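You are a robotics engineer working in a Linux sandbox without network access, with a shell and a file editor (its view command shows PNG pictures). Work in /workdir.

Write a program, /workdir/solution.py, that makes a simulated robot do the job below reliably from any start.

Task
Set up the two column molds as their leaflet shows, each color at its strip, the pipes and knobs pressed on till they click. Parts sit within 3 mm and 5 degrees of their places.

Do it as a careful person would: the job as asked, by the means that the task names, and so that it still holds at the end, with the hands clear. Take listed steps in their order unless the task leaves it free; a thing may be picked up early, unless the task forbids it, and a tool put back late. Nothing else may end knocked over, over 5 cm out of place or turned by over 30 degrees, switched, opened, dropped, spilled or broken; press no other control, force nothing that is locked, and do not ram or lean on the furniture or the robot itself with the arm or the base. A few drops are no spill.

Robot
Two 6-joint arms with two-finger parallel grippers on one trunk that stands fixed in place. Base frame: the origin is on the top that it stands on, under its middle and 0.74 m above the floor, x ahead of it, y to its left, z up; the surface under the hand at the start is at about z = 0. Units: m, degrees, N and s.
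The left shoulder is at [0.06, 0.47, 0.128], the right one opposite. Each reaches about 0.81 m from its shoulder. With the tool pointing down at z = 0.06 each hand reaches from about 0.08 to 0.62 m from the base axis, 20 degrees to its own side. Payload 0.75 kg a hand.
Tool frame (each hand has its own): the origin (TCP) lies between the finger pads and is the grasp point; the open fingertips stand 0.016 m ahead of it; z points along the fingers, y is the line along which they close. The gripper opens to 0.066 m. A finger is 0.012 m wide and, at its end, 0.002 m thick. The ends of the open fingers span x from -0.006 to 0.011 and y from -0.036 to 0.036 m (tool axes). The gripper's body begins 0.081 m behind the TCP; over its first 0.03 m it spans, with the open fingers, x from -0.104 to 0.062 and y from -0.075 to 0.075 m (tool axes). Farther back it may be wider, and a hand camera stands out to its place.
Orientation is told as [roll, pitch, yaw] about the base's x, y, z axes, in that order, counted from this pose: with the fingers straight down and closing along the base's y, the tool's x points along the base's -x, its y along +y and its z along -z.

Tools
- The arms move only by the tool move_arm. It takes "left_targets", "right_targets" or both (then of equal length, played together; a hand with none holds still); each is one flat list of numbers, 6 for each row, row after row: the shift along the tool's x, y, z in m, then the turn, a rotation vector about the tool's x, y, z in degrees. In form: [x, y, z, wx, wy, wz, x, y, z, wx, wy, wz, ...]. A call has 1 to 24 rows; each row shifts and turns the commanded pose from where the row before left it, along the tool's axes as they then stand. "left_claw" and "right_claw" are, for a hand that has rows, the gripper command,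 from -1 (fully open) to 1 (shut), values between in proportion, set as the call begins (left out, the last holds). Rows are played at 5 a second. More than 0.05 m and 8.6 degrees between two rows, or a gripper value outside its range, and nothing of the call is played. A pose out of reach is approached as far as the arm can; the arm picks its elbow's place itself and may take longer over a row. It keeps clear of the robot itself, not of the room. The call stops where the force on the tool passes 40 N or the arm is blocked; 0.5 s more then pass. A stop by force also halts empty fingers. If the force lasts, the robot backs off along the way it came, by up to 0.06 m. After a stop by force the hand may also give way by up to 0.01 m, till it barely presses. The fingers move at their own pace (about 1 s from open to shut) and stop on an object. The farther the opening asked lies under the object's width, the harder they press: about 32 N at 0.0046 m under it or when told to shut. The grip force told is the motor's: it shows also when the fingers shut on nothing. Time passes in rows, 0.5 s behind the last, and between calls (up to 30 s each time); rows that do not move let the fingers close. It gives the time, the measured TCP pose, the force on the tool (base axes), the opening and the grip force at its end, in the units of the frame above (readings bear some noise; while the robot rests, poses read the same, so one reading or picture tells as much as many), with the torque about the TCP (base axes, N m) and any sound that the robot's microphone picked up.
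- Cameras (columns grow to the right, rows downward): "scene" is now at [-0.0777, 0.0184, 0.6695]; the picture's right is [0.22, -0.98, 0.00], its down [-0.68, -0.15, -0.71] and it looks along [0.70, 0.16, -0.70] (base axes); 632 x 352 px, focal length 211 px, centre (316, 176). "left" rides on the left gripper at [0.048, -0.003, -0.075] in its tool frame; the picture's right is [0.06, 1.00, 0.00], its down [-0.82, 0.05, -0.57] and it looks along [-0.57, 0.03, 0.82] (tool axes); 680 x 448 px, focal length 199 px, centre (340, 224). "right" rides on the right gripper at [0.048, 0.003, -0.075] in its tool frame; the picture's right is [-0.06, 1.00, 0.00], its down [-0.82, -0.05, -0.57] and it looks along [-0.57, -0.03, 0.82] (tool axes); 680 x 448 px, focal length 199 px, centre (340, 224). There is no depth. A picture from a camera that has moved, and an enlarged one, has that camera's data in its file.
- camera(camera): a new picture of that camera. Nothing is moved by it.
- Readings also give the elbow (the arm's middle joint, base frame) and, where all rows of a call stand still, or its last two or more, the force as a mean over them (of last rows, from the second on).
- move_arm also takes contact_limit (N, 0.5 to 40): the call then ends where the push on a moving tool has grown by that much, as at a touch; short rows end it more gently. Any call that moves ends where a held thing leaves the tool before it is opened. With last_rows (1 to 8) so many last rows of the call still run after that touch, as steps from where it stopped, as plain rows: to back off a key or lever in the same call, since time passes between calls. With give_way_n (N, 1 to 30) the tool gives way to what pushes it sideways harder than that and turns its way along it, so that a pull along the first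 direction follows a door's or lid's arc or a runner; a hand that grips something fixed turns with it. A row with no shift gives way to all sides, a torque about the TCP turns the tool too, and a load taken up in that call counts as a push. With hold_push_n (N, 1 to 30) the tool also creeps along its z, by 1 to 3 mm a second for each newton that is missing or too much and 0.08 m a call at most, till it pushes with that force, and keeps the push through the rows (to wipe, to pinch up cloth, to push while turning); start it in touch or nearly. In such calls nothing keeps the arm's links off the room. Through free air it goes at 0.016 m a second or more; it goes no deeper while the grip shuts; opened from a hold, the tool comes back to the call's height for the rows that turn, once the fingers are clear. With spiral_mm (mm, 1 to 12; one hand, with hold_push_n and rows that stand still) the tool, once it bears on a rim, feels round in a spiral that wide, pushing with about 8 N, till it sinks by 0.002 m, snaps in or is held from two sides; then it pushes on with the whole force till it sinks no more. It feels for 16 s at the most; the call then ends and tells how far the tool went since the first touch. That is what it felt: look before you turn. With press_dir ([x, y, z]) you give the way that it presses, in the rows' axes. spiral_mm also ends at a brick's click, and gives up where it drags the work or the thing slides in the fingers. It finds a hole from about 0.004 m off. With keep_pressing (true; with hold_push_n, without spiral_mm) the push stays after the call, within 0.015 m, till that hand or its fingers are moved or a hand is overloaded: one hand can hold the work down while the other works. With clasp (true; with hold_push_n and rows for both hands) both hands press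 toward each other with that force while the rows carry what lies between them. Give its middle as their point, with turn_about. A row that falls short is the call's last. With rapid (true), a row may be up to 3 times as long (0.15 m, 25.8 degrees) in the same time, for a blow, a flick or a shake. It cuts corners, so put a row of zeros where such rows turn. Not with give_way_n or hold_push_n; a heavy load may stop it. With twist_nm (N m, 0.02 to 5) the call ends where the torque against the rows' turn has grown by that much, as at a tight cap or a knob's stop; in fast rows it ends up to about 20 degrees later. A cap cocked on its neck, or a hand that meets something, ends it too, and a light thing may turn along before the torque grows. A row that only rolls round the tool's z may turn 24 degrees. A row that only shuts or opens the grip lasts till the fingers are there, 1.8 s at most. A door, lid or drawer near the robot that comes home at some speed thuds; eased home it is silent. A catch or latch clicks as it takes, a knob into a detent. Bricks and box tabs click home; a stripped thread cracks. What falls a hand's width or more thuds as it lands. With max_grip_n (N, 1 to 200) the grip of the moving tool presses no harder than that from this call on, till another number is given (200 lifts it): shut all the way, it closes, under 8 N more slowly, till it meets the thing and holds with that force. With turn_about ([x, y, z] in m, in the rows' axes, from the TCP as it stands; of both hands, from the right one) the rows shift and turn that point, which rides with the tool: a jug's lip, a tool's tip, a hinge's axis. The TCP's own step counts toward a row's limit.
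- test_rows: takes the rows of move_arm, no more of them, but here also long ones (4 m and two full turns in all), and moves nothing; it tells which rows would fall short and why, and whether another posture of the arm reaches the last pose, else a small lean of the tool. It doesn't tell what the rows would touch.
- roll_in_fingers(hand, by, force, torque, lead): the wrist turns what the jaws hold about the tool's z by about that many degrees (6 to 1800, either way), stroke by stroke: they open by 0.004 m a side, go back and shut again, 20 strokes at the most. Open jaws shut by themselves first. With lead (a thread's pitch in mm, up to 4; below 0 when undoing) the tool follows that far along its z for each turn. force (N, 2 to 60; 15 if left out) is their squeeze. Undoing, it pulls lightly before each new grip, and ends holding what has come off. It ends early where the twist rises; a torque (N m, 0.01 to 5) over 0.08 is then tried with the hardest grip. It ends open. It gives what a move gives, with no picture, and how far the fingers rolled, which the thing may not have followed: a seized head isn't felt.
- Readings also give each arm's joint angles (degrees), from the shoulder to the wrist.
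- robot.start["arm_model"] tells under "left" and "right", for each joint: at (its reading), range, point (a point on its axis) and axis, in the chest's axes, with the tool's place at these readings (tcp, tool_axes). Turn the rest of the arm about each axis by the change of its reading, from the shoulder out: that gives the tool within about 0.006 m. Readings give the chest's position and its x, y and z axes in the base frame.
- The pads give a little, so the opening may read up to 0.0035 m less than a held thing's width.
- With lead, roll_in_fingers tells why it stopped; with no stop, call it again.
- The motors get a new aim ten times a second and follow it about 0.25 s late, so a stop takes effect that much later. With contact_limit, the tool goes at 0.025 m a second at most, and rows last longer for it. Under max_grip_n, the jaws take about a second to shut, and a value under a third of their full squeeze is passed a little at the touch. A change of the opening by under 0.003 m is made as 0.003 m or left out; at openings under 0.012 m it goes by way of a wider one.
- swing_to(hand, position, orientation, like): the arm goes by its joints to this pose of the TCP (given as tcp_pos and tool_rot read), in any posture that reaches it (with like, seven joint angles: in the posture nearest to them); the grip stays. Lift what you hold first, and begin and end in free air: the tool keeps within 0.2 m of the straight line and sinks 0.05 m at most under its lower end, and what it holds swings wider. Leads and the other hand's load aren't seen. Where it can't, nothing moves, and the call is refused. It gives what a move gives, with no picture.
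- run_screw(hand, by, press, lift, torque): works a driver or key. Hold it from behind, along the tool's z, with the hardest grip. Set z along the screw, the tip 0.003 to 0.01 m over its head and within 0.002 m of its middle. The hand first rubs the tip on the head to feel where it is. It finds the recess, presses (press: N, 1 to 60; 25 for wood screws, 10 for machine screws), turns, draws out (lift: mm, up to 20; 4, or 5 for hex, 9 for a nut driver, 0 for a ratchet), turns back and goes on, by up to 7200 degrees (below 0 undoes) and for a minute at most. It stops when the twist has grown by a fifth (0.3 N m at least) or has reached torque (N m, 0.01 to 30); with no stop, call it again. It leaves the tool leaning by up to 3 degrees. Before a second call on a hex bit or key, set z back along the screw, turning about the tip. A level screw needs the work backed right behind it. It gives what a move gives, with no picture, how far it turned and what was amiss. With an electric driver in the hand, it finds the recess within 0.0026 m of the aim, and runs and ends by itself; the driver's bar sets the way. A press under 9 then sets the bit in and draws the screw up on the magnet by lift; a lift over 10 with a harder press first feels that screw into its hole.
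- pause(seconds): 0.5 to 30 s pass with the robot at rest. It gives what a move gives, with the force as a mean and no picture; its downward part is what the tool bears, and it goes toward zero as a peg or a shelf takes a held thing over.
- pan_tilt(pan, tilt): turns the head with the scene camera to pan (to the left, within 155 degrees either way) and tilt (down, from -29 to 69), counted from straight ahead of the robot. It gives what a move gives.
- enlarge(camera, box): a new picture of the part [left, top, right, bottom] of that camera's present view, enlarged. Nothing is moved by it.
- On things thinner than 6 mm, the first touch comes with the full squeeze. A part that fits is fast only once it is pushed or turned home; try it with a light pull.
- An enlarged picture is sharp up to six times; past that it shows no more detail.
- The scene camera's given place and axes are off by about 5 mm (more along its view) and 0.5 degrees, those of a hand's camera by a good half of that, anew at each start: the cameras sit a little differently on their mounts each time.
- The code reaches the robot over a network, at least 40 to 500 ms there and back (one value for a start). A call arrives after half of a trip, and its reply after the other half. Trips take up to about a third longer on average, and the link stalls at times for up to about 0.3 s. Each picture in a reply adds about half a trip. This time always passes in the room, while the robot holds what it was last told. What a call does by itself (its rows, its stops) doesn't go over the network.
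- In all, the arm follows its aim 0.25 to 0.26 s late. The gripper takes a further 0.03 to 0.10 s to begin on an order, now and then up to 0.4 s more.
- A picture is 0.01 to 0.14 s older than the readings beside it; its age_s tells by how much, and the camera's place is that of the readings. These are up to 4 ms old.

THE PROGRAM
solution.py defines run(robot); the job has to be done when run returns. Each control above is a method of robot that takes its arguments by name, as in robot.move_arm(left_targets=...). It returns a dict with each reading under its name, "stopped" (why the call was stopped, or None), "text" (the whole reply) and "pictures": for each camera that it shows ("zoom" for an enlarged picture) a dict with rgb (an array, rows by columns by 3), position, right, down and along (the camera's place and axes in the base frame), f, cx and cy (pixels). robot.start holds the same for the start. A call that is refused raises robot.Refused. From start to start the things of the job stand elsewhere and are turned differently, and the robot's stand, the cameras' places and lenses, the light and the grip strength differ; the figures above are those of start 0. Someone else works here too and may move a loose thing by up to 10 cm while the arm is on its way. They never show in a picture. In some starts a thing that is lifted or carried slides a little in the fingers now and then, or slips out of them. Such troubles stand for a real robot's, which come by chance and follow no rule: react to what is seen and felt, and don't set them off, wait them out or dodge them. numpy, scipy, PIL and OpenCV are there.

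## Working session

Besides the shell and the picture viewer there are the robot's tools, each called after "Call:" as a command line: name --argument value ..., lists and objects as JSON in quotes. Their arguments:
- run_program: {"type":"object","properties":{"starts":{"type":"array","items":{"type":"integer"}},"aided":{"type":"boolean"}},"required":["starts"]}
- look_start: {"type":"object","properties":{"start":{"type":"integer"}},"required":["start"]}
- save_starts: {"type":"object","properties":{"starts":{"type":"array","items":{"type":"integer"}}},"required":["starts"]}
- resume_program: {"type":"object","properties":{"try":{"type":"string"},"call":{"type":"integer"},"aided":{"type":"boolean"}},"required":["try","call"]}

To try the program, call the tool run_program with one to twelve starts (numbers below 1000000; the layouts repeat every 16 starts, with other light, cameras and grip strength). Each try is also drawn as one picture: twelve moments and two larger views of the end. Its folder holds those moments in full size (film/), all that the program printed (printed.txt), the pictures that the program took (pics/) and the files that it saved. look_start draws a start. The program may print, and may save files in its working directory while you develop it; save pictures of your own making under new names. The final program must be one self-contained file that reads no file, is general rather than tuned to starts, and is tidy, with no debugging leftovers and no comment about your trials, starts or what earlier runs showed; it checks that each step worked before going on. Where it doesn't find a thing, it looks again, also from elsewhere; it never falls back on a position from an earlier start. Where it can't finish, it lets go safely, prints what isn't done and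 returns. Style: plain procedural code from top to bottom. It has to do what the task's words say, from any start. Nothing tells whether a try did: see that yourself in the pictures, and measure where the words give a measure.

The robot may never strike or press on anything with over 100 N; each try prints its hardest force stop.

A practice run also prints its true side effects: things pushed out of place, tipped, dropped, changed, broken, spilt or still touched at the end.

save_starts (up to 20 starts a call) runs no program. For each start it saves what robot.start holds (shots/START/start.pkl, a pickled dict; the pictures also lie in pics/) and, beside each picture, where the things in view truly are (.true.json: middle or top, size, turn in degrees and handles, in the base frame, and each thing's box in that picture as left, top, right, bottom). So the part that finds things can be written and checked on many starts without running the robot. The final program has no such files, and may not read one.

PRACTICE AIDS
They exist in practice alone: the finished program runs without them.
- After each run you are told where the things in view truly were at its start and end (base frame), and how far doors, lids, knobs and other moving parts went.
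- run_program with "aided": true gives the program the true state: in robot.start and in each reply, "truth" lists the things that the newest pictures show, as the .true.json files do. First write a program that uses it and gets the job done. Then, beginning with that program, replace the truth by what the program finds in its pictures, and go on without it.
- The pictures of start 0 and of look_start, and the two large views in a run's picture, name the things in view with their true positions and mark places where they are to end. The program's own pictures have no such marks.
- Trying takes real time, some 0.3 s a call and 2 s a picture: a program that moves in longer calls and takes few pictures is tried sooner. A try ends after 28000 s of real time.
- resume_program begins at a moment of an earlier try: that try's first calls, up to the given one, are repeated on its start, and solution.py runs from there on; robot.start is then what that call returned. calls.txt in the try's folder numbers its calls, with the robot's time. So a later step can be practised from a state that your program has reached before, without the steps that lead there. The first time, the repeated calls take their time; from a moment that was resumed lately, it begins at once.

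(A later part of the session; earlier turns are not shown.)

```bash
cd /workdir; cat runs/042_start143/log.txt | cut -c1-220 | head -300
```

```text
1000 ==== STEP (bar None) clock 0 real 246
1005 follow [-0.000 0.000 -0.001 0.000 -0.000 -0.000] 0.95
1006 in place? cup 0.94 132 [-0.114 0.402 0.052]
1007 in place? cup 0.91 139 [0.432 0.108 0.093]
1008 search bar tan [0.247 0.354 0.007] 0.001 0.228 0.411 -3.70
1008 search bar tan [0.254 0.355 0.011] 54.99 0.88 0.96 72.74
1008 search bar tan [0.248 0.355 0.011] 90.00 0.292 0.418 -2.79
1008 search bar tan [0.247 0.351 0.011] 90.00 0.278 0.551 -4.16
1008 search bar tan [0.251 0.356 0.010] 55.00 0.418 0.663 0.479
1008 search bar tan [0.251 0.355 0.007] 180.00 0.346 0.560 -1.48
1009 search bar tan [0.239 0.357 0.007] 0.001 0.234 0.422 -2.79
1010 search bar tan [0.272 0.346 0.007] 0.001 0.256 0.459 -2.27
1010 search bar tan [0.261 0.352 0.011] 54.99 0.83 0.91 50.16
1010 plan bar None left 45.00 10.63 False
1012 swing left [-1.0 -16.2 84.7 0.1 90.6 -0.8] [-0.1 -0.3 -1.0 -0.1 0.3 -0.1] [0.00 -0.75 -0.41 0.00 -0.06 0.00] None
1013   travel 1 [-0.022 -0.114 0.188] [0.7 0.0 -1.5]
1014 look bar [-0.003 -0.017 -0.111] [-5.9 1.7 -1.4] 0.87 246 0.644
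1014 look bar [50.9 -20.9 -0.0] [1.5 -0.2 -6.8] 0.628 258 0.104
1014 look bar [-115.6 47.4 0.0] [-1.8 5.1 8.2] 0.632 372 0.121
1014 look bar [-32.3 13.3 -0.3] [-10.9 -5.9 5.0] 0.692 367 0.150
1014 look bar [134.0 -55.1 -0.0] [0.5 10.6 2.6] 0.605 243 0.123
1014 look bar [101.8 -41.8 -0.0] [1.2 11.1 -0.7] 0.657 265 0.118
1015   glide [0.109 -0.068 0.037] [-1.0 0.2 -1.3]
1016 look bar [-0.021 -0.085 0.025] [2.5 -1.5 0.4] 0.86 285 0.76
1016   steer [-1.2 -1.0 0.1] [4.0 0.1] 5.76
1017   steer [-0.56 -0.69 0.01] [1.3 -0.4] 2.76
1018   glide [0.025 -0.052 -0.004] [0.86 0.17 -0.13]
1019 look bar [-0.197 0.042 -0.172] [-3.8 1.2 0.4] 0.94 272 0.689
1019   steer [-1.0 -0.6 -0.2] [-0.8 2.6] 3.78
1020   steer [-0.9 -0.7 -0.1] [-0.66 0.43] 0.349
1021 gripped 0.009 [0.54 -0.82 -0.39] [0.63 -0.17 0.36]
1022   glide [-0.305 -0.347 -0.036] [0.7 -1.3 1.1]
1023 in hand bar [2.0 -1.0 0.5] [0.3 -0.6 3.2] (1.04 1.00) 316 0.009
1023 TROUBLE it can't be set down as it is held
1024   glide [-0.125 -0.008 -0.219] [-0.1 -1.7 1.4]
1025 STOPPED stopped in row 15 (left hand): the held thing left the tool; the commanded pose is now the measured one
1025 HEARD heard: thud
1025 TROUBLE it slipped out of the fingers
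1028 follow [0.000 0.000 -0.001 0.000 -0.000 -0.000] 0.94
1029 in place? cup 0.92 132 [-0.104 0.419 0.056]
1030 in place? cup 0.91 139 [0.456 0.099 0.094]
1031 search bar tan [0.403 0.480 0.007] 0.005 0.478 0.82 11.32
1031 search bar tan [0.387 0.474 0.010] 55.01 0.592 0.664 5.48
1031 search bar tan [0.399 0.477 0.011] 90.01 0.410 0.586 1.68
1031 search bar tan [0.400 0.482 0.011] 89.99 0.286 0.621 -17.44
1031 search bar tan [0.401 0.481 0.010] 55.00 0.254 0.577 -19.94
1031 search bar tan [0.406 0.484 0.008] 179.99 0.696 0.85 60.42
1032 search bar tan [0.418 0.476 0.008] 0.003 0.506 0.72 9.32
1032 search bar tan [0.420 0.480 0.007] 180.00 0.302 0.646 -12.30
1033 search bar tan [0.383 0.486 0.007] 0.001 0.514 0.71 7.97
1033 TROUBLE it can't be reached
1036 follow [0.000 0.000 -0.000 0.000 -0.000 -0.000] 0.94
1037 in place? cup 0.93 132 [-0.092 0.386 0.057]
1038 in place? cup 0.94 139 [0.472 0.108 0.099]
1039 search bar tan [0.403 0.480 0.007] 0.005 0.482 0.83 -2.61
1039 search bar tan [0.404 0.469 0.010] 55.01 0.595 0.654 3.35
1039 search bar tan [0.401 0.477 0.011] 90.01 0.403 0.576 -15.99
1039 search bar tan [0.401 0.482 0.011] 89.99 0.285 0.621 -32.19
1039 search bar tan [0.406 0.484 0.008] 179.99 0.549 0.85 10.03
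1039 search bar tan [0.401 0.481 0.010] 55.00 0.273 0.605 -31.03
1040 search bar tan [0.418 0.476 0.008] 0.003 0.496 0.71 -0.321
1040 search bar tan [0.420 0.480 0.007] 180.00 0.312 0.660 -23.57
1041 search bar tan [0.383 0.486 0.007] 0.001 0.488 0.695 -0.82
1042 search bar tan [0.403 0.480 0.007] 0.005 0.482 0.83 -2.59
1042 search bar tan [0.388 0.473 0.010] 55.01 0.592 0.674 2.61
1042 search bar tan [0.402 0.477 0.011] 90.01 0.370 0.529 -21.94
1042 search bar tan [0.401 0.482 0.011] 89.99 0.276 0.609 -33.48
1042 search bar tan [0.406 0.484 0.008] 179.99 0.549 0.85 10.09
1042 search bar tan [0.401 0.481 0.010] 55.00 0.238 0.555 -36.05
1043 search bar tan [0.418 0.476 0.008] 0.003 0.503 0.72 0.239
1043 search bar tan [0.420 0.480 0.007] 180.00 0.300 0.642 -25.44
1044 search bar tan [0.382 0.486 0.007] 0.001 0.412 0.649 -5.98
1044 TROUBLE it can't be reached
1047 follow [0.000 0.000 -0.000 0.000 -0.000 -0.000] 0.94
1048 in place? cup 0.92 132 [-0.116 0.402 0.049]
1049 in place? cup 0.94 139 [0.462 0.106 0.096]
1050 search bar tan [0.403 0.480 0.007] 0.005 0.474 0.81 -3.71
1050 search bar tan [0.403 0.469 0.010] 55.01 0.598 0.664 3.52
1050 search bar tan [0.400 0.477 0.011] 90.01 0.351 0.502 -24.56
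1050 search bar tan [0.400 0.482 0.011] 89.99 0.282 0.617 -33.57
1050 search bar tan [0.406 0.484 0.008] 179.99 0.396 0.85 -21.15
1050 search bar tan [0.398 0.482 0.010] 55.00 0.251 0.573 -31.51
1051 search bar tan [0.418 0.476 0.008] 0.003 0.496 0.71 -0.321
1051 search bar tan [0.420 0.480 0.007] 180.00 0.312 0.660 -23.73
1052 search bar tan [0.383 0.486 0.007] 0.000 0.430 0.668 -4.87
1053 search bar tan [0.403 0.480 0.007] 0.006 0.489 0.83 -1.51
1053 search bar tan [0.387 0.474 0.010] 55.01 0.632 0.71 3.66
1053 search bar tan [0.400 0.477 0.011] 90.01 0.365 0.522 -22.72
1053 search bar tan [0.400 0.482 0.011] 89.99 0.276 0.609 -34.29
1053 search bar tan [0.406 0.484 0.008] 179.99 0.396 0.85 -21.63
1053 search bar tan [0.401 0.481 0.010] 55.00 0.254 0.577 -34.13
1054 search bar tan [0.418 0.476 0.008] 0.002 0.496 0.71 -0.321
1054 search bar tan [0.420 0.480 0.007] 180.00 0.312 0.660 -23.82
1055 search bar tan [0.381 0.486 0.007] 0.000 0.413 0.662 -5.91
1055 plan bar None left 45.00 11.78 False
1057 swing left [2.6 -15.1 85.8 -0.9 89.8 2.5] [0.06 -0.62 -0.48 -0.10 -0.08 0.22] [0.00 -0.77 -0.41 -0.01 -0.06 0.00] None
1058   travel 1 [0.113 0.084 -0.204] [0.3 1.1 -2.1]
1059 look bar [0.0 -0.0 -2.9] [5.5 0.4 -2.2] 0.518 222 0.115
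1059 look bar [52.8 -15.5 -0.1] [14.7 12.3 -7.8] 0.84 266 0.620
1059 look bar [-119.9 35.0 0.0] [17.9 12.7 10.3] 0.91 377 0.76
1059 look bar [-33.7 9.8 -0.0] [2.6 -0.5 8.3] 0.623 395 0.288
1059 look bar [139.2 -40.6 -0.1] [11.4 18.8 6.5] 0.623 318 0.407
1059 look bar [105.6 -30.7 -0.1] [13.4 17.8 2.2] 0.573 274 0.384
1059 TROUBLE it lies another way up
1060   glide [0.016 -0.173 -0.054] [1.8 -1.1 0.2]
1061   travel 1 [-0.016 0.200 -0.065] [1.4 -0.7 -1.0]
1064 follow [-0.000 0.000 -0.000 0.000 -0.000 -0.000] 0.94
1065 in place? cup 0.95 132 [-0.092 0.417 0.060]
1066 in place? cup 0.93 139 [0.462 0.111 0.096]
1066 TROUBLE it can't be reached
1069 follow [-0.000 0.000 -0.000 0.000 -0.000 -0.000] 0.95
1070 in place? cup 0.92 132 [-0.097 0.410 0.058]
1071 in place? cup 0.87 139 [0.458 0.107 0.096]
1072 search bar tan [0.403 0.480 0.007] 0.004 0.526 0.87 3.77
1072 search bar tan [0.396 0.471 0.010] 55.01 0.647 0.71 5.40
1072 search bar tan [0.401 0.477 0.011] 90.01 0.382 0.545 -19.59
1072 search bar tan [0.405 0.481 0.011] 89.99 0.299 0.641 -31.47
1072 search bar tan [0.406 0.484 0.008] 179.99 0.256 0.86 -51.39
1072 search bar tan [0.401 0.482 0.010] 55.00 0.235 0.550 -36.25
1073 search bar tan [0.390 0.484 0.008] 0.002 0.332 0.689 -14.70
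1074 search bar tan [0.422 0.474 0.007] 0.001 0.468 0.668 -2.53
1074 search bar tan [0.424 0.463 0.010] 55.00 0.507 0.644 0.160
1074 plan bar None left -71.57 13.41 False
1077   travel 1 [0.022 0.056 0.218] [0.6 -0.5 1.5]
1078 look bar [-0.0 -0.0 4.5] [19.9 12.7 -0.3] 0.70 228 0.155
1078 look bar [52.8 -15.4 -0.2] [10.9 14.6 -9.1] 0.92 176 0.88
1078 look bar [-120.1 35.0 -0.1] [10.3 16.8 7.9] 0.98 260 0.93
1078 look bar [-33.6 10.2 -1.2] [5.8 -2.3 9.6] 0.75 264 0.698
1078 look bar [139.2 -40.5 -0.0] [11.6 19.7 5.4] 0.75 209 0.80
1078 look bar [105.6 -30.6 0.0] [13.0 17.6 3.3] 0.83 179 0.634
1078 TROUBLE it lies another way up
1079   glide [-0.166 -0.056 0.003] [-0.2 0.1 1.2]
1081   travel 1 [0.034 0.232 0.052] [1.4 1.0 -1.1]
1084 follow [-0.000 0.000 -0.000 0.000 -0.000 -0.000] 0.95
1085 in place? cup 0.91 133 [-0.081 0.431 0.062]
1086 in place? cup 0.91 139 [0.471 0.107 0.097]
1086 TROUBLE it can't be reached
1089 follow [-0.000 0.000 -0.000 0.000 -0.000 -0.000] 0.96
1090 in place? cup 0.91 132 [-0.104 0.418 0.054]
1091 in place? cup 0.92 139 [0.445 0.116 0.091]
1092 search bar tan [0.403 0.480 0.007] 0.006 0.486 0.83 -2.03
1092 search bar tan [0.404 0.469 0.010] 55.00 0.587 0.658 3.03
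1092 search bar tan [0.398 0.478 0.011] 90.01 0.382 0.545 -19.40
1092 search bar tan [0.401 0.482 0.011] 89.99 0.304 0.649 -30.13
1092 search bar tan [0.406 0.484 0.008] 179.99 0.092 0.84 -84.42
1092 search bar tan [0.401 0.481 0.010] 55.00 0.264 0.591 -33.06
1093 search bar tan [0.418 0.476 0.008] 0.003 0.506 0.72 0.524
1093 search bar tan [0.420 0.480 0.007] 180.00 0.309 0.656 -23.99
1094 search bar tan [0.381 0.486 0.007] 0.000 0.416 0.676 -5.72
1095 search bar tan [0.403 0.480 0.007] 0.005 0.506 0.85 0.90
1095 search bar tan [0.403 0.469 0.010] 55.00 0.646 0.72 5.20
1095 search bar tan [0.399 0.477 0.011] 90.01 0.387 0.552 -18.44
1095 search bar tan [0.400 0.482 0.011] 89.99 0.307 0.641 -29.92
1095 search bar tan [0.406 0.484 0.008] 179.99 0.086 0.84 -83.21
1095 search bar tan [0.401 0.481 0.010] 55.00 0.289 0.627 -28.52
1096 search bar tan [0.418 0.476 0.008] 0.003 0.500 0.71 -0.040
1096 search bar tan [0.420 0.480 0.008] 180.00 0.292 0.632 -26.43
1097 search bar tan [0.382 0.486 0.007] 0.000 0.456 0.71 -2.99
1097 plan bar None left 45.00 11.95 False
1099   travel 1 [0.148 0.209 -0.043] [-0.069 0.044 0.324]
1100 look bar [0.0 -0.0 -3.3] [-4.7 2.5 -1.8] 0.589 355 0.128
1100 look bar [52.9 -15.4 -0.2] [3.5 15.4 -8.0] 0.78 283 0.80
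1100 look bar [-120.0 35.1 -0.3] [3.5 18.1 8.1] 0.91 404 0.89
1100 look bar [-33.7 9.9 -0.2] [-1.0 1.0 6.9] 0.609 422 0.583
1100 look bar [139.1 -40.6 -0.1] [4.7 21.0 5.5] 0.659 334 0.74
1100 look bar [105.6 -30.8 -0.2] [-2.3 22.1 2.0] 0.590 295 0.393
1100 TROUBLE it lies another way up
1101   glide [0.141 -0.242 0.128] [-0.2 0.0 1.4]
1102   travel 1 [0.039 0.093 -0.086] [1.1 1.0 -0.8]
1105 follow [-0.000 0.000 -0.000 0.000 -0.000 -0.000] 0.95
1106 in place? cup 0.93 132 [-0.099 0.402 0.057]
1107 in place? cup 0.91 139 [0.440 0.093 0.089]
1107 TROUBLE it can't be reached
1110 follow [0.000 0.000 -0.000 0.000 -0.000 -0.000] 0.94
1111 in place? cup 0.95 132 [-0.092 0.425 0.061]
1112 in place? cup 0.93 139 [0.451 0.097 0.095]
1113 search bar tan [0.403 0.480 0.007] 0.005 0.500 0.85 0.022
1113 search bar tan [0.404 0.469 0.010] 55.00 0.608 0.668 3.80
1113 search bar tan [0.401 0.477 0.011] 90.01 0.354 0.505 -24.46
1113 search bar tan [0.404 0.481 0.011] 89.99 0.304 0.649 -29.97
1113 search bar tan [0.406 0.484 0.008] 179.99 -0.051 0.85 -111.19
1113 search bar tan [0.401 0.481 0.010] 55.00 0.270 0.600 -31.87
1114 search bar tan [0.418 0.476 0.008] 0.003 0.538 0.77 3.31
1114 search bar tan [0.421 0.480 0.007] 180.00 0.287 0.625 -26.60
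1115 search bar tan [0.382 0.486 0.007] 0.001 0.443 0.698 -3.88
1116 search bar tan [0.403 0.480 0.007] 0.006 0.500 0.85 0.032
1116 search bar tan [0.398 0.470 0.010] 55.01 0.663 0.73 6.32
1116 search bar tan [0.399 0.477 0.011] 90.01 0.403 0.576 -15.64
1116 search bar tan [0.401 0.482 0.011] 90.00 0.285 0.621 -32.94
1116 search bar tan [0.406 0.484 0.008] 179.99 -0.051 0.85 -111.88
1116 search bar tan [0.400 0.482 0.010] 55.00 0.251 0.573 -33.02
1117 search bar tan [0.418 0.476 0.008] 0.003 0.522 0.75 1.91
1117 search bar tan [0.420 0.480 0.007] 180.00 0.307 0.653 -24.20
1118 search bar tan [0.382 0.486 0.007] 0.000 0.414 0.667 -5.87
1118 plan bar None left -71.57 13.48 False
1121   travel 1 [0.165 0.031 -0.092] [-0.243 -0.087 -0.253]
1122 look bar [0.0 -0.0 -3.4] [14.5 10.7 -2.3] 0.615 288 0.174
1122 look bar [52.8 -15.4 -0.1] [6.9 15.4 -8.2] 0.82 256 0.81
1122 look bar [-120.0 35.0 -0.2] [9.4 16.9 8.5] 0.92 367 0.88
1122 look bar [-33.8 9.1 2.0] [4.3 1.9 5.0] 0.595 383 0.603
1122 look bar [139.1 -40.8 -0.0] [11.6 19.1 6.7] 0.618 301 0.76
1122 look bar [105.5 -31.0 -0.2] [14.3 17.8 2.9] 0.634 246 0.635
1122 TROUBLE it lies another way up
1123   glide [-0.018 -0.060 -0.046] [0.72 -0.78 0.64]
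1125   travel 1 [0.019 0.008 -0.166] [0.5 -0.7 -1.2]
1128 follow [-0.000 0.000 -0.000 0.000 -0.000 -0.000] 0.95
1129 in place? cup 0.92 132 [-0.108 0.391 0.054]
1130 in place? cup 0.91 139 [0.451 0.113 0.095]
1130 TROUBLE it can't be reached
1133 follow [-0.000 0.000 -0.000 0.000 -0.000 -0.000] 0.95
1134 in place? cup 0.92 132 [-0.101 0.412 0.056]
1135 in place? cup 0.88 139 [0.447 0.100 0.095]
1136 search bar tan [0.403 0.480 0.007] 0.005 0.507 0.85 1.00
1136 search bar tan [0.403 0.469 0.010] 55.00 0.602 0.691 3.66
1136 search bar tan [0.400 0.477 0.011] 90.01 0.372 0.532 -21.45
1136 search bar tan [0.403 0.481 0.011] 90.00 0.251 0.573 -38.48
1136 search bar tan [0.400 0.482 0.010] 55.00 0.254 0.577 -32.28
1136 search bar tan [0.406 0.484 0.008] 179.99 -0.214 0.84 -146.40
1137 search bar tan [0.418 0.476 0.008] 0.003 0.515 0.74 1.36
1137 search bar tan [0.420 0.480 0.007] 180.00 0.302 0.646 -24.61
1138 search bar tan [0.382 0.486 0.007] 0.000 0.423 0.680 -5.24
1139 search bar tan [0.403 0.480 0.007] 0.003 0.504 0.84 0.640
1139 search bar tan [0.404 0.469 0.010] 55.00 0.623 0.688 4.24
1139 search bar tan [0.401 0.477 0.011] 90.01 0.379 0.542 -20.52
1139 search bar tan [0.400 0.482 0.011] 89.99 0.296 0.637 -31.58
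1139 search bar tan [0.400 0.482 0.010] 55.00 0.264 0.591 -31.56
1139 search bar tan [0.406 0.484 0.008] 179.99 -0.218 0.83 -146.90
1140 search bar tan [0.418 0.476 0.008] 0.004 0.512 0.73 1.08
1140 search bar tan [0.420 0.480 0.007] 180.00 0.300 0.642 -25.08
1141 search bar tan [0.382 0.486 0.007] 0.000 0.419 0.658 -5.63
1141 plan bar None left 45.00 12.07 False
1143   travel 1 [-0.104 -0.229 0.274] [-0.9 0.7 1.4]
1144 look bar [0.013 0.004 -0.476] [-9.2 4.8 2.3] 0.85 313 0.208
1144 look bar [52.9 -15.3 -0.5] [3.4 16.0 -8.1] 0.81 256 0.83
1144 look bar [-120.1 34.8 -0.5] [3.4 17.9 9.1] 0.88 371 0.89
1144 look bar [-33.8 9.8 -0.3] [-3.9 2.3 7.3] 0.623 387 0.657
1144 look bar [139.2 -40.3 -0.3] [5.2 21.2 5.7] 0.641 306 0.82
1144 look bar [105.6 -30.5 -0.4] [-0.4 22.2 1.6] 0.618 259 0.674
1144 TROUBLE it lies another way up
1145   glide [-0.020 -0.301 -0.043] [0.1 -0.6 1.4]
1146   travel 1 [-0.108 -0.329 0.043] [0.5 -1.5 -1.0]
1149 follow [-0.000 0.000 -0.001 0.000 -0.000 -0.000] 0.94
1150 in place? cup 0.95 132 [-0.099 0.412 0.056]
1151 in place? cup 0.91 139 [0.455 0.115 0.098]
1152 search bar tan [0.403 0.480 0.007] 0.005 0.487 0.83 -1.91
1152 search bar tan [0.404 0.469 0.010] 55.00 0.604 0.674 3.55
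1152 search bar tan [0.398 0.478 0.011] 90.01 0.389 0.556 -17.49
1152 search bar tan [0.400 0.482 0.011] 89.99 0.282 0.617 -33.42
1152 search bar tan [0.406 0.484 0.008] 179.99 -0.201 0.85 -143.86
1152 search bar tan [0.401 0.482 0.010] 55.00 0.270 0.600 -31.65
1153 search bar tan [0.418 0.476 0.008] 0.003 0.515 0.74 1.36
1153 search bar tan [0.420 0.480 0.007] 180.00 0.314 0.663 -23.20
1154 search bar tan [0.381 0.486 0.007] 0.000 0.434 0.693 -4.47
1155 search bar tan [0.403 0.480 0.007] 0.005 0.508 0.86 1.09
1155 search bar tan [0.404 0.469 0.010] 55.00 0.642 0.72 4.89
1155 search bar tan [0.398 0.478 0.011] 90.01 0.396 0.566 -16.22
1155 search bar tan [0.401 0.482 0.011] 89.99 0.271 0.601 -33.46
1155 search bar tan [0.406 0.484 0.008] 179.99 -0.211 0.84 -145.64
1155 search bar tan [0.400 0.482 0.010] 55.00 0.251 0.573 -33.66
1156 search bar tan [0.418 0.476 0.008] 0.003 0.515 0.74 1.37
1156 search bar tan [0.420 0.480 0.007] 180.00 0.309 0.656 -23.92
1157 search bar tan [0.382 0.486 0.007] 0.000 0.426 0.667 -5.20
1157 plan bar None left -71.57 13.83 False
1160   travel 1 [-0.011 0.389 0.001] [0.48 0.86 0.55]
1161 look bar [0.0 -0.0 -3.3] [17.4 8.7 -1.2] 0.611 270 0.174
1161 look bar [52.9 -15.3 -0.1] [1.4 17.3 -8.9] 0.82 265 0.84
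1161 look bar [-120.1 34.7 -0.2] [2.6 18.8 8.3] 0.91 376 0.91
1161 look bar [-33.5 9.8 0.0] [-2.4 6.4 4.0] 0.621 383 0.642
1161 look bar [139.2 -40.3 -0.1] [4.2 21.1 6.4] 0.649 308 0.72
1161 look bar [105.7 -30.6 -0.0] [16.4 16.0 4.0] 0.71 243 0.560
1161 TROUBLE it lies another way up
1162   glide [-0.151 -0.136 0.003] [0.0 0.0 1.6]
1164   travel 1 [-0.019 0.206 0.306] [1.2 0.3 -0.7]
1164 END clock 627.10
```

```bash
cd /workdir; cat src/p1_head.py src/p2_arm.py
```

```text
"""Sets up the two column molds in the leaflet's order: cups, pipes, screens, guide bar, knobs.

Parts are found by colour in the head camera and measured by fitting their edges. The stand is the
reference that all three cameras and both arms are calibrated against. Units: m, rad, N.
"""
import re
from collections import Counter
from functools import lru_cache, partial
from itertools import compress, dropwhile, product
from types import SimpleNamespace as Record

import cv2
import numpy as np
from scipy import ndimage
from scipy.optimize import least_squares
from scipy.spatial import ConvexHull
from scipy.spatial.transform import Rotation

DEG = np.pi / 180
UP = np.array([0.0, 0.0, 1.0])

# The kit. A part's frame has z up, as assembled, and its origin in the middle of its foot.
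STAND_HALF_WIDTH, STAND_HALF_LENGTH, STAND_HEIGHT, PLINTH_HEIGHT = 0.042, 0.089, 0.022, 0.009
SEAT_OFFSET, RECESS_RADIUS, RECESS_DEPTH = 0.046, 0.0289, 0.01
STRIP_X, STRIP_HALF_WIDTH, STRIP_HALF_LENGTH = -0.036, 0.0042, 0.0182
CUP_RADIUS, CUP_BORE, CUP_HEIGHT, CUP_CHAMFER, CUP_FLOOR = 0.028, 0.0253, 0.024, 0.0012, 0.006
PIPE_RADIUS, PIPE_BORE, PIPE_LENGTH, PIPE_CHAMFER = 0.025, 0.0224, 0.1, 0.0002
DISC_RADIUS, DISC_HEIGHT = 0.0212, 0.0035
ROD_RADIUS, ROD_LENGTH, ROD_TIP_RADIUS, ROD_TAPER = 0.004, 0.142, 0.0025, 0.002
BAR_HALF_WIDTH, BAR_HALF_LENGTH, BAR_HEIGHT, HOLE_RADIUS = 0.011, 0.08, 0.015, 0.00495
LUG_HALF_WIDTH, LUG_HALF_LENGTH, LUG_HEIGHT = 0.0075, 0.0193, 0.005
KNOB_RADIUS, KNOB_HEIGHT, KNOB_ROUNDING, KNOB_BORE_DEPTH = 0.011, 0.02, 0.002, 0.012

# The round parts as upright cylinders to keep clear of: radius and height.
CYLINDERS = {
    "cup": [(CUP_RADIUS, CUP_HEIGHT)],
    "pipe": [(PIPE_RADIUS, PIPE_LENGTH)],
    "screen": [(DISC_RADIUS, DISC_HEIGHT), (ROD_RADIUS + 0.002, ROD_LENGTH)],
    "knob": [(KNOB_RADIUS, KNOB_HEIGHT)],
}

# The arms.
SHOULDER = np.array([0.06, 0.47, 0.128])
UPPER_ARM, FOREARM, HAND_LENGTH = np.array([0.05955, 0.0, 0.3]), 0.3, 0.1998
FLANGE_TO_TOOL = np.array([[0.0, 0.0, 1.0], [0.0, 1.0, 0.0], [-1.0, 0.0, 0.0]])
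TOOL_DOWN = np.diag([-1.0, 1.0, -1.0])
JOINT_LOW = np.array([-100, -26, 24, -100, 15, -170]) * DEG
JOINT_HIGH = np.array([100, 66, 165, 100, 121, 170]) * DEG
PARKED = np.array([0, -15, 85, 0, 90, 0]) * DEG
STIFFNESS = np.array([60.0, 230.0, 235.0, 60.0, 150.0, 30.0])
SAG_PER_LEVER = np.array([0, 2.6, 1.3, 4.5, 1.7, 0]) * DEG
JOINT_PLAY = np.array([0.16, 0.6, 0.3, 0.12, 0.15, 0.14]) * DEG
FULL_OPENING = 0.066
BEARING_FORCE = 12

# Corners of a finger in tool axes, y counted outward from the opening: four at the tip, four at the root.
FINGER = np.array([[-0.0019, 0.0, 0.0147], [0.0079, 0.0, 0.0147], [-0.0019, 0.0015, 0.0147], [0.0079, 0.0015, 0.0147],
                   [-0.024, 0.0061, -0.046], [0.02, 0.0061, -0.046], [-0.02, 0.0285, -0.046], [0.0199, 0.0285, -0.046]])
FINGER_CARRIAGE = ([-0.025, 0.0, -0.08], [0.024, 0.029, -0.042])
FINGER_RAIL = ([-0.038, -0.075, -0.1], [0.03, 0.075, -0.078])

# The other bulk of a hand, as boxes in tool axes: motor, depth camera, hand camera.
HAND_BOXES = (([-0.04, -0.022, -0.135], [0.02, 0.022, -0.1]), ([-0.112, -0.021, -0.137], [-0.06, 0.021, -0.095]),
              ([0.03, -0.014, -0.1], [0.062, 0.014, -0.07]))

# The table is mapped on this grid. Things on it that are no part of the kit count as this high.
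GRID_STEP = 0.004
GRID_X, GRID_Y = np.arange(-0.1, 0.8, GRID_STEP), np.arange(-0.6, 0.76, GRID_STEP)
TABLE = np.stack(np.broadcast_arrays(GRID_X[:, None], GRID_Y, 0.0), -1)
CLUTTER_HEIGHT, LEAFLET_HEIGHT, LEAFLET_SLOPE = 0.04, 0.27, np.tan(19 * DEG)

# How each kind is held: the width between the fingers, the spare room on each side when they open, the height
# of the pinch on the part and its depth in the tool, the squeeze, the tool's best tilt from the part's axis,
# and the share of its edges that have to show before the fingers close.
HOLDS = {
    "cup": Record(width=0.056, spare=0.005, height=0.018, depth=0.01, force=12, tilt=0, support=0.7),
    "pipe": Record(width=0.05, spare=0.008, height=0.058, depth=0.007, force=30, tilt=45, support=0.65),
    "screen": Record(width=0.008, spare=0.011, height=0.124, depth=0.007, force=20, tilt=0, support=0.7),
    "fallen screen": Record(width=0.008, spare=0.007, height=0.071, depth=0.011, force=20, tilt=60, support=0.7),
    "bar": Record(width=0.022, spare=0.008, height=0.0105, depth=0.01, force=20, tilt=0, support=0.75),
    "bar on edge": Record(width=0.01, spare=0.0055, height=0.006, depth=0.009, force=20, tilt=0, support=0.75),
    "overturned bar": Record(width=0.022, spare=0.008, height=0.0055, depth=0.01, force=30, tilt=50, support=0.75),
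    "knob": Record(width=0.022, spare=0.008, height=0.012, depth=0.009, force=30, tilt=0, support=0.7),
}
PINCH_X, HOVER = 0.002, 0.06
AWKWARD = 10

# Where each kind ends: the height of its foot, the kind that takes it, how far above that it is first looked at,
# its slant as it enters, and whether it is pressed on till it clicks.
CUP_FOOT = STAND_HEIGHT - RECESS_DEPTH
PIPE_FOOT = CUP_FOOT + CUP_FLOOR
SEATS = {
    "cup": Record(height=CUP_FOOT, onto="stand", staging=0.025, slant=6 * DEG, clicks=False),
    "pipe": Record(height=PIPE_FOOT, onto="cup", staging=0.025, slant=0, clicks=True),
    "screen": Record(height=PIPE_FOOT, onto="pipe", staging=0.02, slant=0, clicks=False),
    "bar": Record(height=PIPE_FOOT + PIPE_LENGTH - LUG_HEIGHT, onto="screen", staging=0.04, slant=0, clicks=False),
    "knob": Record(height=PIPE_FOOT + ROD_LENGTH - KNOB_BORE_DEPTH, onto="screen", staging=0.06, slant=0, clicks=True),
}
PRESS_FORCES = (5, 10, 15, 20, 25, 30)
PARTS = [("screen", "pink"), ("screen", "blue"), ("knob", "pink"), ("knob", "blue"), ("bar", "tan"),
         ("pipe", "grey"), ("pipe", "grey"), ("cup", "grey"), ("cup", "grey")]
STEPS = [(kind, colour) for kind in SEATS for colour in ([None] if kind == "bar" else ["blue", "pink"])]
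ATTEMPTS = 14
HEAD_DIRECTIONS = ((12, 58), (28, 52), (-5, 52))

world = Record()


class Trouble(Exception):
    """A step did not work."""


# ---------------------------------------------------------------- poses


def spin(axis, angle):
    """Rotation matrices about the x (0), y (1) or z (2) axis."""
    angle = np.asarray(angle, float)
    i, j = (axis + 1) % 3, (axis + 2) % 3
    R = np.zeros(angle.shape + (3, 3))
    R[..., axis, axis] = 1
    R[..., i, i] = R[..., j, j] = np.cos(angle)
    R[..., j, i] = np.sin(angle)
    R[..., i, j] = -np.sin(angle)
    return R


def pose(position=(0, 0, 0), R=np.eye(3)):
    position = np.asarray(position, float)
    T = np.zeros(np.broadcast_shapes(position.shape[:-1], R.shape[:-2]) + (4, 4))
    T[..., :3, :3], T[..., :3, 3], T[..., 3, 3] = R, position, 1
    return T


def inverse(T):
    return np.linalg.inv(T)


def carry(T, points):
    return np.asarray(points) @ np.swapaxes(T[..., :3, :3], -1, -2) + (T[..., None, :3, 3] if T.ndim > 2 else T[:3, 3])


def shifted(T, shift):
    return pose(T[..., :3, 3] + shift, T[..., :3, :3])


def nudged(T, twist):
    """The pose turned about its origin by twist[:3] and shifted by twist[3:]."""
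    return pose(T[:3, 3] + twist[3:], Rotation.from_rotvec(twist[:3]).as_matrix() @ T[:3, :3])


def twist_between(start, end):
    return np.r_[Rotation.from_matrix(end[:3, :3] @ start[:3, :3].T).as_rotvec(), end[:3, 3] - start[:3, 3]]


def length(vectors):
    return np.linalg.norm(vectors, axis=-1)


def unit(vectors):
    return vectors / (length(vectors)[..., None] + 1e-12)


def lean(T):
    return np.arccos(np.clip(T[2, 2], -1, 1))


# ---------------------------------------------------------------- arm kinematics


def chain(arm, q):
    """Tool pose, points on the six joint axes and their directions, for joint angles as read."""
    q = np.asarray(q)
    turret = spin(2, arm.sign * q[..., 0])
    upper = turret @ spin(1, q[..., 1])
    fore = upper @ spin(1, q[..., 2] - np.pi / 2)
    rolled = fore @ spin(0, arm.sign * q[..., 3])
    flange = rolled @ spin(1, q[..., 4]) @ spin(0, arm.sign * q[..., 5])
    elbow = arm.shoulder + upper @ UPPER_ARM
    wrist = elbow + FOREARM * fore[..., 0]
    shoulder = np.broadcast_to(arm.shoulder, elbow.shape)
    points = [shoulder, shoulder, elbow, wrist, wrist, wrist]
    axes = [arm.sign * turret[..., 2], turret[..., 1], turret[..., 1],
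            arm.sign * fore[..., 0], rolled[..., 1], arm.sign * flange[..., 0]]
    return pose(wrist + HAND_LENGTH * flange[..., 0], flange @ FLANGE_TO_TOOL), np.array(points), np.array(axes)


def tool_pose(arm, q=None):
    """Where the tool truly is, as far as the calibration knows."""
    return arm.correction @ chain(arm, (arm.q if q is None else q) + arm.offsets)[0]


def joints_for(arm, T):
    """Joint angles that truly bring the tool to the poses T; NaN where they are out of reach."""
    T = inverse(arm.correction) @ T
    wrist = T[..., :3, 3] - HAND_LENGTH * T[..., :3, 2] - arm.shoulder
    heading, radius, height = np.arctan2(wrist[..., 1], wrist[..., 0]), length(wrist[..., :2]), wrist[..., 2]
    reach, upper = length(wrist), length(UPPER_ARM)
    bend = np.arccos(np.clip((upper**2 + reach**2 - FOREARM**2) / (2 * upper * reach), -1, 1))
    rise = np.arctan2(height, radius) + bend
    slope = np.arctan2(height - upper * np.sin(rise), radius - upper * np.cos(rise))
    shoulder = np.arctan2(UPPER_ARM[2], UPPER_ARM[0]) - rise
    M = np.swapaxes(spin(2, heading) @ spin(1, -slope), -1, -2) @ T[..., :3, :3] @ FLANGE_TO_TOOL.T
    q = np.stack([arm.sign * heading, shoulder, np.pi / 2 - shoulder - slope,
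                  arm.sign * np.arctan2(M[..., 1, 0], -M[..., 2, 0]), np.arccos(np.clip(M[..., 0, 0], -1, 1)),
                  arm.sign * np.arctan2(M[..., 0, 1], M[..., 0, 2])], -1) - arm.offsets
    reached = (reach < upper + FOREARM - 0.003) & np.all((q > JOINT_LOW - 2 * DEG) & (q < JOINT_HIGH + 2 * DEG), -1)
    return np.where(reached[..., None], q, np.nan)


def jacobian(arm, q, point):
    """Turn of the tool and shift of a point that rides with it, for a turn of each joint."""
    _, points, axes = chain(arm, q)
    return np.c_[axes, np.cross(axes, point - points)].T


def read_joints(arm, reply):
    """The joint angles, refined with the finer readings of the tool's pose and the elbow."""
    q = np.delete(np.array(reply[arm.side + "_joint angles"], float), 2) * DEG
    turn = Rotation.from_euler("xyz", reply[arm.side + "_tool_rot"], degrees=True).as_matrix()
    T, points, _ = chain(arm, q)
    miss = twist_between(T, pose(reply[arm.side + "_tcp_pos"], turn @ TOOL_DOWN))
    at_elbow = jacobian(arm, q, points[2])[3:] * [1, 1, 0, 0, 0, 0]
    weights = np.r_[np.ones(9), np.full(6, 6.0)]
    A = np.vstack([np.eye(6), jacobian(arm, q, T[:3, 3]), at_elbow])
    b = np.r_[np.zeros(6), miss, reply[arm.side + "_elbow"] - points[2]]
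    return q + np.linalg.lstsq(A * weights[:, None], b * weights, rcond=None)[0]


def new_arm(side, start):
    sign = -1 if side == "left" else 1
    arm = Record(side=side, sign=sign, shoulder=SHOULDER * [1, -sign, 1], opening=start[side + "_grip_width"],
                 held=None, sag=np.zeros(6), play=JOINT_PLAY, offsets=np.zeros(6), mounting=pose(), correction=pose(),
                 sightings=[], lens_doubt=0.003)
    arm.q = read_joints(arm, start)
    arm.aim, arm.adrift = arm.q + lag_at(arm, arm.q)[0], True
    arm.lens = inverse(tool_pose(arm)) @ camera_pose(start["pictures"][side])
    return arm


# ---------------------------------------------------------------- arm motion


def rows_along(arm, aims, pace):
    """Rows for move_arm that take the commanded joint angles through the given ones."""
    rows, last = [], arm.aim
    for aim in aims:
        count = 1
        while True:
            poses = chain(arm, np.linspace(last, aim, count + 1))[0]
            steps = inverse(poses[:-1]) @ poses[1:]
            turns = Rotation.from_matrix(steps[:, :3, :3]).as_rotvec(degrees=True)
            excess = max(length(steps[:, :3, 3]).max() / pace, length(turns).max() / min(8, 250 * pace))
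            if excess <= 1:
                break
            count = int(count * excess) + 1
        rows += np.c_[steps[:, :3, 3], turns].tolist()
        last = aim
    return rows


def drive(arm, aims, pace=0.04, touching=False, **options):
    """Commands the joints through aims, at most pace metres a row. Tells whether the hand got there freely."""
    rows, before, stopped = rows_along(arm, aims, pace), arm.q, None
    while rows and not stopped:
        batch, rows = rows[:24], rows[24:]
        reply = world.robot.move_arm(**{arm.side + "_targets": [x for row in batch for x in row]}, **options)
        stopped = reply["stopped"]
        heard(reply)  #D
        world.clicked = world.clicked or bool(re.search("heard:.*(snap|click)", reply["text"]))
    arm.q, arm.opening = read_joints(arm, reply), reply[arm.side + "_grip_width"]
    arm.force = np.array(reply[arm.side + "_ft_force"])  #D
    trace(arm, before, arm.aim, aims[-1], touching, stopped)  #D
    last_step = aims[-1] - [arm.aim, *aims][-2]
    arm.aim, arm.adrift = (arm.q + lag_at(arm, arm.q)[0], True) if stopped else (aims[-1], arm.adrift)
    free = not stopped and reply[arm.side + "_ft_force"][2] < BEARING_FORCE
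    if not free and not stopped and not touching: note("MET", arm.force)  #D
    if free and not touching:
        learn_lag(arm, arm.q - before, last_step)
    if arm.held is not None and not holds(arm):
        arm.held.T, arm.held.fell, arm.held = None, True, None
        raise Trouble("it slipped out of the fingers")
    return free


def swing(arm, q):
    """Commands the joints to q outright. Unlike rows, that works whatever the last command and the elbow's bend."""
    T = chain(arm, q)[0]
    turn = Rotation.from_matrix(T[:3, :3] @ TOOL_DOWN).as_euler("xyz", degrees=True)
    reply = world.robot.swing_to(hand=arm.side, position=T[:3, 3].tolist(), orientation=turn.tolist(),
                                 like=np.insert(q / DEG, 2, 0).tolist())
    arm.q, arm.aim, arm.sag, arm.adrift = read_joints(arm, reply), q, np.zeros(6), bool(reply["stopped"])
    note("swing", arm.side, q / DEG, (q - arm.q) / DEG, lag_at(arm, q)[0] / DEG, reply["stopped"])  #D
    if arm.adrift:
        raise Trouble("the arm was stopped on its way")


def rise(arm):
    """Lifts an arm from the shoulder and bends its elbow well."""
    bend = max(45 * DEG - arm.q[2], 0)
    swing(arm, np.clip(arm.q + [0, -12 * DEG - bend / 2, bend, 0, -bend / 2, 0], JOINT_LOW, JOINT_HIGH))


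def holds(arm):
    return abs(arm.opening - arm.hold.width) < 0.0045


def lag_at(arm, q):
    """How far the joints trail their command at q: their sag under the hand's weight, and their friction's play."""
    T, points, _ = chain(arm, q)
    lever = jacobian(arm, q, (points[3] + T[:3, 3]) / 2)[5]
    return arm.sag + SAG_PER_LEVER * lever, arm.play * [1, max(-lever[1], 0.15) / 0.4, 1, 1, 1, 1]


def learn_lag(arm, moved, last_step):
    """Corrects sag and play by how far the joints trail their command after a move through free air."""
    sag, play = lag_at(arm, arm.q)
    excess = arm.aim - arm.q - sag
    way = np.where(np.abs(moved) > 0.1 * DEG, np.sign(moved), np.sign(excess) * (np.abs(excess) > play))
    way *= way * last_step >= [0, 1e-6, 0, 0, 0, 0]
    surprise = np.clip(excess - way * play, -DEG, DEG) * np.abs(way)
    arm.sag = arm.sag + surprise * np.where(np.abs(moved) > 3 * DEG, 0.2, 0.3)
    arm.play = np.clip(arm.play + 0.06 * way * surprise, 0.5 * JOINT_PLAY, 2 * JOINT_PLAY)


def aim_for(arm, q, last=None):
    """The command that brings the joints from last to q in spite of their sag and friction."""
    step, (sag, play) = q - (arm.q if last is None else last), lag_at(arm, q)
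    return q + sag + play * np.where(np.abs(step) > 0.02 * DEG, np.sign(step), 0)


def set_grip(arm, opening, force=200):
    claw = float(np.clip(1 - 2 * opening / FULL_OPENING, -1, 1))
    drive(arm, [arm.aim], touching=True, max_grip_n=force, **{arm.side + "_claw": claw})
```

```bash
cd /workdir; cat src/p4_find.py
```

```text
# ---------------------------------------------------------------- finding things


@lru_cache(maxsize=None)
def surface(kind):
    """Points on the outside of a body."""
    def rings(radius, heights):
        return np.vstack([ring(radius, z, 0.012)[:, :3] for z in heights])

    def slab(half_width, half_length, heights):
        return np.vstack([rectangle(half_width, half_length, z, 0.008)[:, :3] for z in heights])

    return {
        "stand": slab(STAND_HALF_WIDTH, STAND_HALF_LENGTH, (0, STAND_HEIGHT)),
        "cup": rings(CUP_RADIUS, (0, CUP_HEIGHT)),
        "pipe": rings(PIPE_RADIUS, np.linspace(0, PIPE_LENGTH, 5)),
        "screen": np.vstack([rings(DISC_RADIUS, (0, DISC_HEIGHT)),
                             rings(ROD_RADIUS, np.linspace(0.02, ROD_LENGTH, 9))[::4]]),
        "bar": slab(BAR_HALF_WIDTH, BAR_HALF_LENGTH, (0, BAR_HEIGHT)),
        "knob": rings(KNOB_RADIUS, (0, KNOB_HEIGHT)),
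    }[kind]


def convex_pieces(kind):
    points = surface(kind)
    if kind == "bar":
        lug = slab_corners(LUG_HALF_WIDTH, LUG_HALF_LENGTH, 0, LUG_HEIGHT)
        return [slab_corners(BAR_HALF_WIDTH, BAR_HALF_LENGTH, LUG_HEIGHT, BAR_HEIGHT),
                lug - [0, SEAT_OFFSET, 0], lug + [0, SEAT_OFFSET, 0]]
    return [points[points[:, 2] < 0.01], points[points[:, 2] > 0.01]] if kind == "screen" else [points]


def height_of(kind):
    return surface(kind)[:, 2].max()


def middle_of(body):
    return carry(body.T, height_of(body.kind) / 2 * UP)


def tipped(kind, degrees):
    """The pose of a part on the table that is tipped this far, with its middle over the origin."""
    R = spin(1, degrees * DEG)
    middle = middle_of(new_body(kind, pose(R=R)))
    return pose([-middle[0], -middle[1], -(np.vstack(convex_pieces(kind)) @ R.T)[:, 2].min()], R)


def rest_poses(kind):
    """The ways a part can rest on the table, the usual one first."""
    tips = {"stand": [0], "cup": [0, 180, 90], "pipe": [90, 0], "screen": [0, 97],
            "bar": [0, 180, 90, -90, 55, -55], "knob": [0, 90, 180]}
    return [tipped(kind, degrees) for degrees in tips[kind]]


def flipped(kind, T):
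    """The pose of a part that lies in the same place with its top and foot exchanged."""
    return T @ pose(height_of(kind) * UP, spin(0, np.pi))


def lookalikes(part):
    """The other poses that a fallen part, seen from afar, may truly be in."""
    if part.kind != "bar":
        return [flipped(part.kind, part.T)] * (part.kind in ("cup", "knob"))
    place = pose(middle_of(part) * [1, 1, 0], spin(2, np.arctan2(-part.T[0, 1], part.T[1, 1])))
    return [place @ rest for rest in rest_poses("bar") if not is_like(place @ rest, part.T)]


def looks_same_turned(kind, T):
    return kind not in ("stand", "bar") and abs(T[2, 2]) > 0.9


def colour_marks(kind, colour):
    """Groups of points of a body, each with the colour that shows there."""
    points = surface(kind)
    if kind == "stand":
        strips = [[STRIP_X, side * SEAT_OFFSET + y, STAND_HEIGHT] for side in (-1, 1) for y in (-0.013, 0, 0.013)]
        return [("dark", points[points[:, 0] > -0.03][::3] * [0.85, 0.93, 1]), ("strip", np.array(strips))]
    if kind == "screen":
        return [(colour, np.vstack([ring(DISC_RADIUS - 0.002, 0.002, 1)[:, :3], ring(0.004, 0.006, 1)[::2, :3]]))]
    middle = points.mean(0)
    return [(colour, middle + (points - middle) * ([0.6, 0.95, 0.6] if kind == "bar" else [0.85, 0.85, 0.93]))]


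def colour_centre(body, T):
    return carry(T, colour_marks(body.kind, body.colour)[0][1].mean(0))


def ramp(values, start, full):
    return np.clip((values - start) / (full - start), 0, 1)


def on_table(view, pixels, z=0.0):
    """Where the rays through these pixels meet a level plane."""
    rays = np.concatenate([(pixels - view.centre) / view.f, np.ones(pixels.shape[:-1] + (1,))], -1) @ view.T[:3, :3].T
    return view.T[:3, 3] + rays * ((z - view.T[2, 3]) / np.minimum(rays[..., 2], -1e-3))[..., None]


def pixel_grid(view):
    return np.moveaxis(np.indices(view.size[::-1])[::-1], 0, -1) + 0.5


def colour_maps(view):
    """For each colour of the kit, how much each pixel has it, judged against the table's wood."""
    if not hasattr(view, "colours"):
        tones = blurred(view, 0.7)
        places = on_table(view, pixel_grid(view)[::4, ::4])
        near = (places[..., 0] > 0) & (places[..., 0] < 0.55) & (np.abs(places[..., 1] - 0.1) < 0.45)
        samples = tones[::4, ::4][near] if near.sum() > 300 else tones[::4, ::4].reshape(-1, 3)
        samples = samples[samples[:, 0] > np.percentile(samples[:, 0], 90) - 0.6]
        wood = np.median(samples[samples[:, 1] > np.percentile(samples[:, 1], 80) - 0.12], 0)
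        light, yellow, red = np.moveaxis(tones - wood, 2, 0)
        view.colours = {
            "blue": ramp(yellow, -0.4, -0.55) * ramp(red, -0.15, -0.28),
            "pink": ramp(red, 0.12, 0.24) * ramp(yellow, 0.1, -0.02),
            "grey": (ramp(yellow, -0.07, -0.13) * ramp(yellow, -0.6, -0.45)
                     * ramp(red, 0.04, -0.01) * ramp(light, -0.75, -0.5)),
            "tan": ramp(yellow, 0.05, 0.12) * ramp(yellow, 0.55, 0.4) * ramp(red, 0.3, 0.22),
            "dark": ramp(light, -0.4, -0.65) * ramp(yellow, -0.08, -0.16),
            "wood": ramp(np.abs(yellow), 0.16, 0.1) * ramp(np.abs(red), 0.13, 0.08) * ramp(light, -0.8, -0.6),
        }
        view.colours["strip"] = np.maximum(view.colours["blue"], view.colours["pink"])
    return view.colours


def sample(view, image, points):
    """The image's values where these points show; zero outside of it."""
    pixels = project(view, points)
    u, v = np.moveaxis(np.clip(pixels, 0, view.size - 1).astype(int), -1, 0)
    values = image[v, u]
    values[~in_frame(view, pixels)] = 0
    return values


def colour_score(view, kind, colour, T, unclaimed=1):
    """How well the picture has a body's colours if the body is at these poses."""
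    scores = [sample(view, colour_maps(view)[name] * unclaimed, carry(T, points)).mean(-1)
              for name, points in colour_marks(kind, colour)]
    return np.prod(scores, 0) ** (1 / len(scores))


def silhouettes(view, bodies, margin):
    """The pixels that the bodies cover, and those within margin pixels of them."""
    mask = np.zeros(view.size[::-1], np.uint8)
    for body in bodies:
        for piece in convex_pieces(body.kind):
            pixels = np.clip(project(view, carry(body.T, piece)), -3000, 3000)
            cv2.fillConvexPoly(mask, cv2.convexHull(pixels.astype(np.int32)), 1)
    return cv2.dilate(mask, cv2.getStructuringElement(cv2.MORPH_ELLIPSE, (2 * margin + 1,) * 2)) > 0


def before_backdrop(points):
    """How far points lie in front of the leaflets, which lean back."""
    return np.interp(points[..., 1], GRID_Y, world.backdrop) + points[..., 2] * LEAFLET_SLOPE - points[..., 0]


def guesses(view, kind, colour, known):
    """Likely poses of a part on the table by its colours, the best first."""
    places = TABLE[(TABLE[..., 0] > 0.02) & (np.abs(TABLE[..., 1] - 0.1) < 0.48) & (before_backdrop(TABLE) > 0.008)]
    places = places[distance_to(places + 0.01 * UP, known) > 0.006]
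    beyond = before_backdrop(on_table(view, pixel_grid(view))) < 0
    unclaimed = np.where(silhouettes(view, known, 1) | beyond, 0.4, 1).astype(np.float32)
    name, marks = colour_marks(kind, colour)[0]
    nearby = cv2.dilate(cv2.blur(colour_maps(view)[name] * unclaimed, (3, 3)), np.ones((5, 5)))
    found = []
    for rank, rest in enumerate(rest_poses(kind)):
        turns = [0] if looks_same_turned(kind, rest) else np.arange(0, 360 if kind == "stand" else 180, 6) * DEG
        ranked = []
        for turn in turns:
            T = pose(R=spin(2, turn)) @ rest
            probes = carry(T, marks[::len(marks) // 7])
            likely = places[sample(view, nearby, places + probes.mean(0)) > 0.35]
            likely = likely[sample(view, nearby, likely[:, None] + probes).mean(1) > 0.45]
            poses = shifted(T, likely)
            ranked += zip(colour_score(view, kind, colour, poses, unclaimed) - 0.2 * (rank > 0), likely, poses)
        kept = []
        for score, place, T in sorted(ranked, key=lambda entry: -entry[0]):
            if score < 0.25 or len(kept) == 3:
                break
            if all(length(place - other) > 0.03 for other in kept):
                kept.append(place)
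                found.append((score, T))
    return [T for _, T in sorted(found, key=lambda entry: -entry[0])]


def holes_agree(view, body, others):
    """From 0 to 1, how well the picture has dark holes where a bar or knob should show them, and only there."""
    sight = unit(carry(inverse(body.T), view.T[:3, 3]))
    if body.kind not in ("bar", "knob") or abs(sight[2]) < 0.3:
        return 0.7
    holes, beside = ((-SEAT_OFFSET, SEAT_OFFSET), 0.01) if body.kind == "bar" else ((0,), 0.007)
    face = height_of(body.kind) * (sight[2] > 0)
    spots = carry(body.T, [[[0, y + side * beside, face] for side in (0, -1, 1)] for y in holes])
    light = sample(view, blurred(view, 0.7)[..., 0], spots[~hidden(spots[:, 0], view.T[:3, 3], others)])
    darkness = ramp(light @ [1, -0.5, -0.5], -0.1, -0.5).mean() if len(light) else 0.7
    return 1 - darkness if body.kind == "knob" and face else darkness


def outline_agrees(view, body):
    """From 0 to 1, how well a bar fills the patch of its colour. That tells its lugs from its shadow."""
    if body.kind != "bar":
        return 1.0
    margin = int(0.006 * view.f / length(body.T[:3, 3] - view.T[:3, 3]))
    inside = silhouettes(view, [body], 0)
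    patch = silhouettes(view, [body], margin) & (colour_maps(view)[body.colour] > 0.3)
    return ((patch & inside).sum() / ((patch | inside).sum() + 1)) ** 4


def level_grid(reach, step):
    """Level shifts by up to reach either way."""
    x, y = np.meshgrid(*[np.linspace(-reach, reach, 2 * int(min(reach / step, 20)) + 3)] * 2)
    return np.c_[x.ravel(), y.ravel(), np.zeros(x.size)]


def fit_on_table(view, body, others, reach, swing=0.0, give=1e-5):
    """Fits a body that rests within reach of its pose and is turned by up to swing. Returns the merit of that fit.

    give is how far the camera's height may be off.
    """
    start, pivot = body.T, colour_centre(body, body.T)
    shifts = level_grid(reach, 1.5 * length(pivot - view.T[:3, 3]) / view.f)
    trials = []
    for turn in [0] if looks_same_turned(body.kind, start) else np.arange(-swing, swing + 0.001, 3 * DEG):
        body.T = pose(pivot, spin(2, turn)) @ shifted(start, -pivot)
        scores = edge_scores(view, body, shifted(body.T, shifts), others)
        trials.append((scores.max(), shifted(body.T, shifts[scores.argmax()])))
    body.T = max(trials, key=lambda trial: trial[0])[1]
    fit([view], [body], [loose(body, [2 * give, 2 * give, 10 * DEG], [0.01, 0.01, give])], others)
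    colouring = colour_score(view, body.kind, body.colour, body.T)
    merit = body.support * min(1.0, colouring / 0.7) * min(1.0, body.shown / 25)
    return merit * (0.7 + 0.3 * holes_agree(view, body, others) if body.kind in ("bar", "knob") else 1)


def map_surroundings(view, known):
    """Notes where the free table ends, at the leaflets and the wall, and what else lies on it."""
    wood = sample(view, colour_maps(view)["wood"], TABLE) > 0.5
    patches, _ = ndimage.label(ndimage.binary_opening(wood, np.ones((3, 3))))
    bare = np.isin(patches, np.flatnonzero(np.bincount(patches.ravel())[1:] > 300) + 1)
    ends = np.where(bare, TABLE[..., 0], -1).max(0)
    world.backdrop = ndimage.grey_erosion(ndimage.grey_closing(ends, 41, mode="nearest"), 5)
    world.wall = np.median(np.where(bare, TABLE[..., 1], -1).max(1)[(GRID_X > 0.25) & (GRID_X < 0.55)])
    unexplained = sample(view, ~silhouettes(view, known, int(view.f / 60)), TABLE) & (before_backdrop(TABLE) > 0.01)
    clutter = ndimage.binary_opening(~wood & unexplained, np.ones((2, 2)))
    world.clutter = ndimage.distance_transform_edt(~clutter) * GRID_STEP
```

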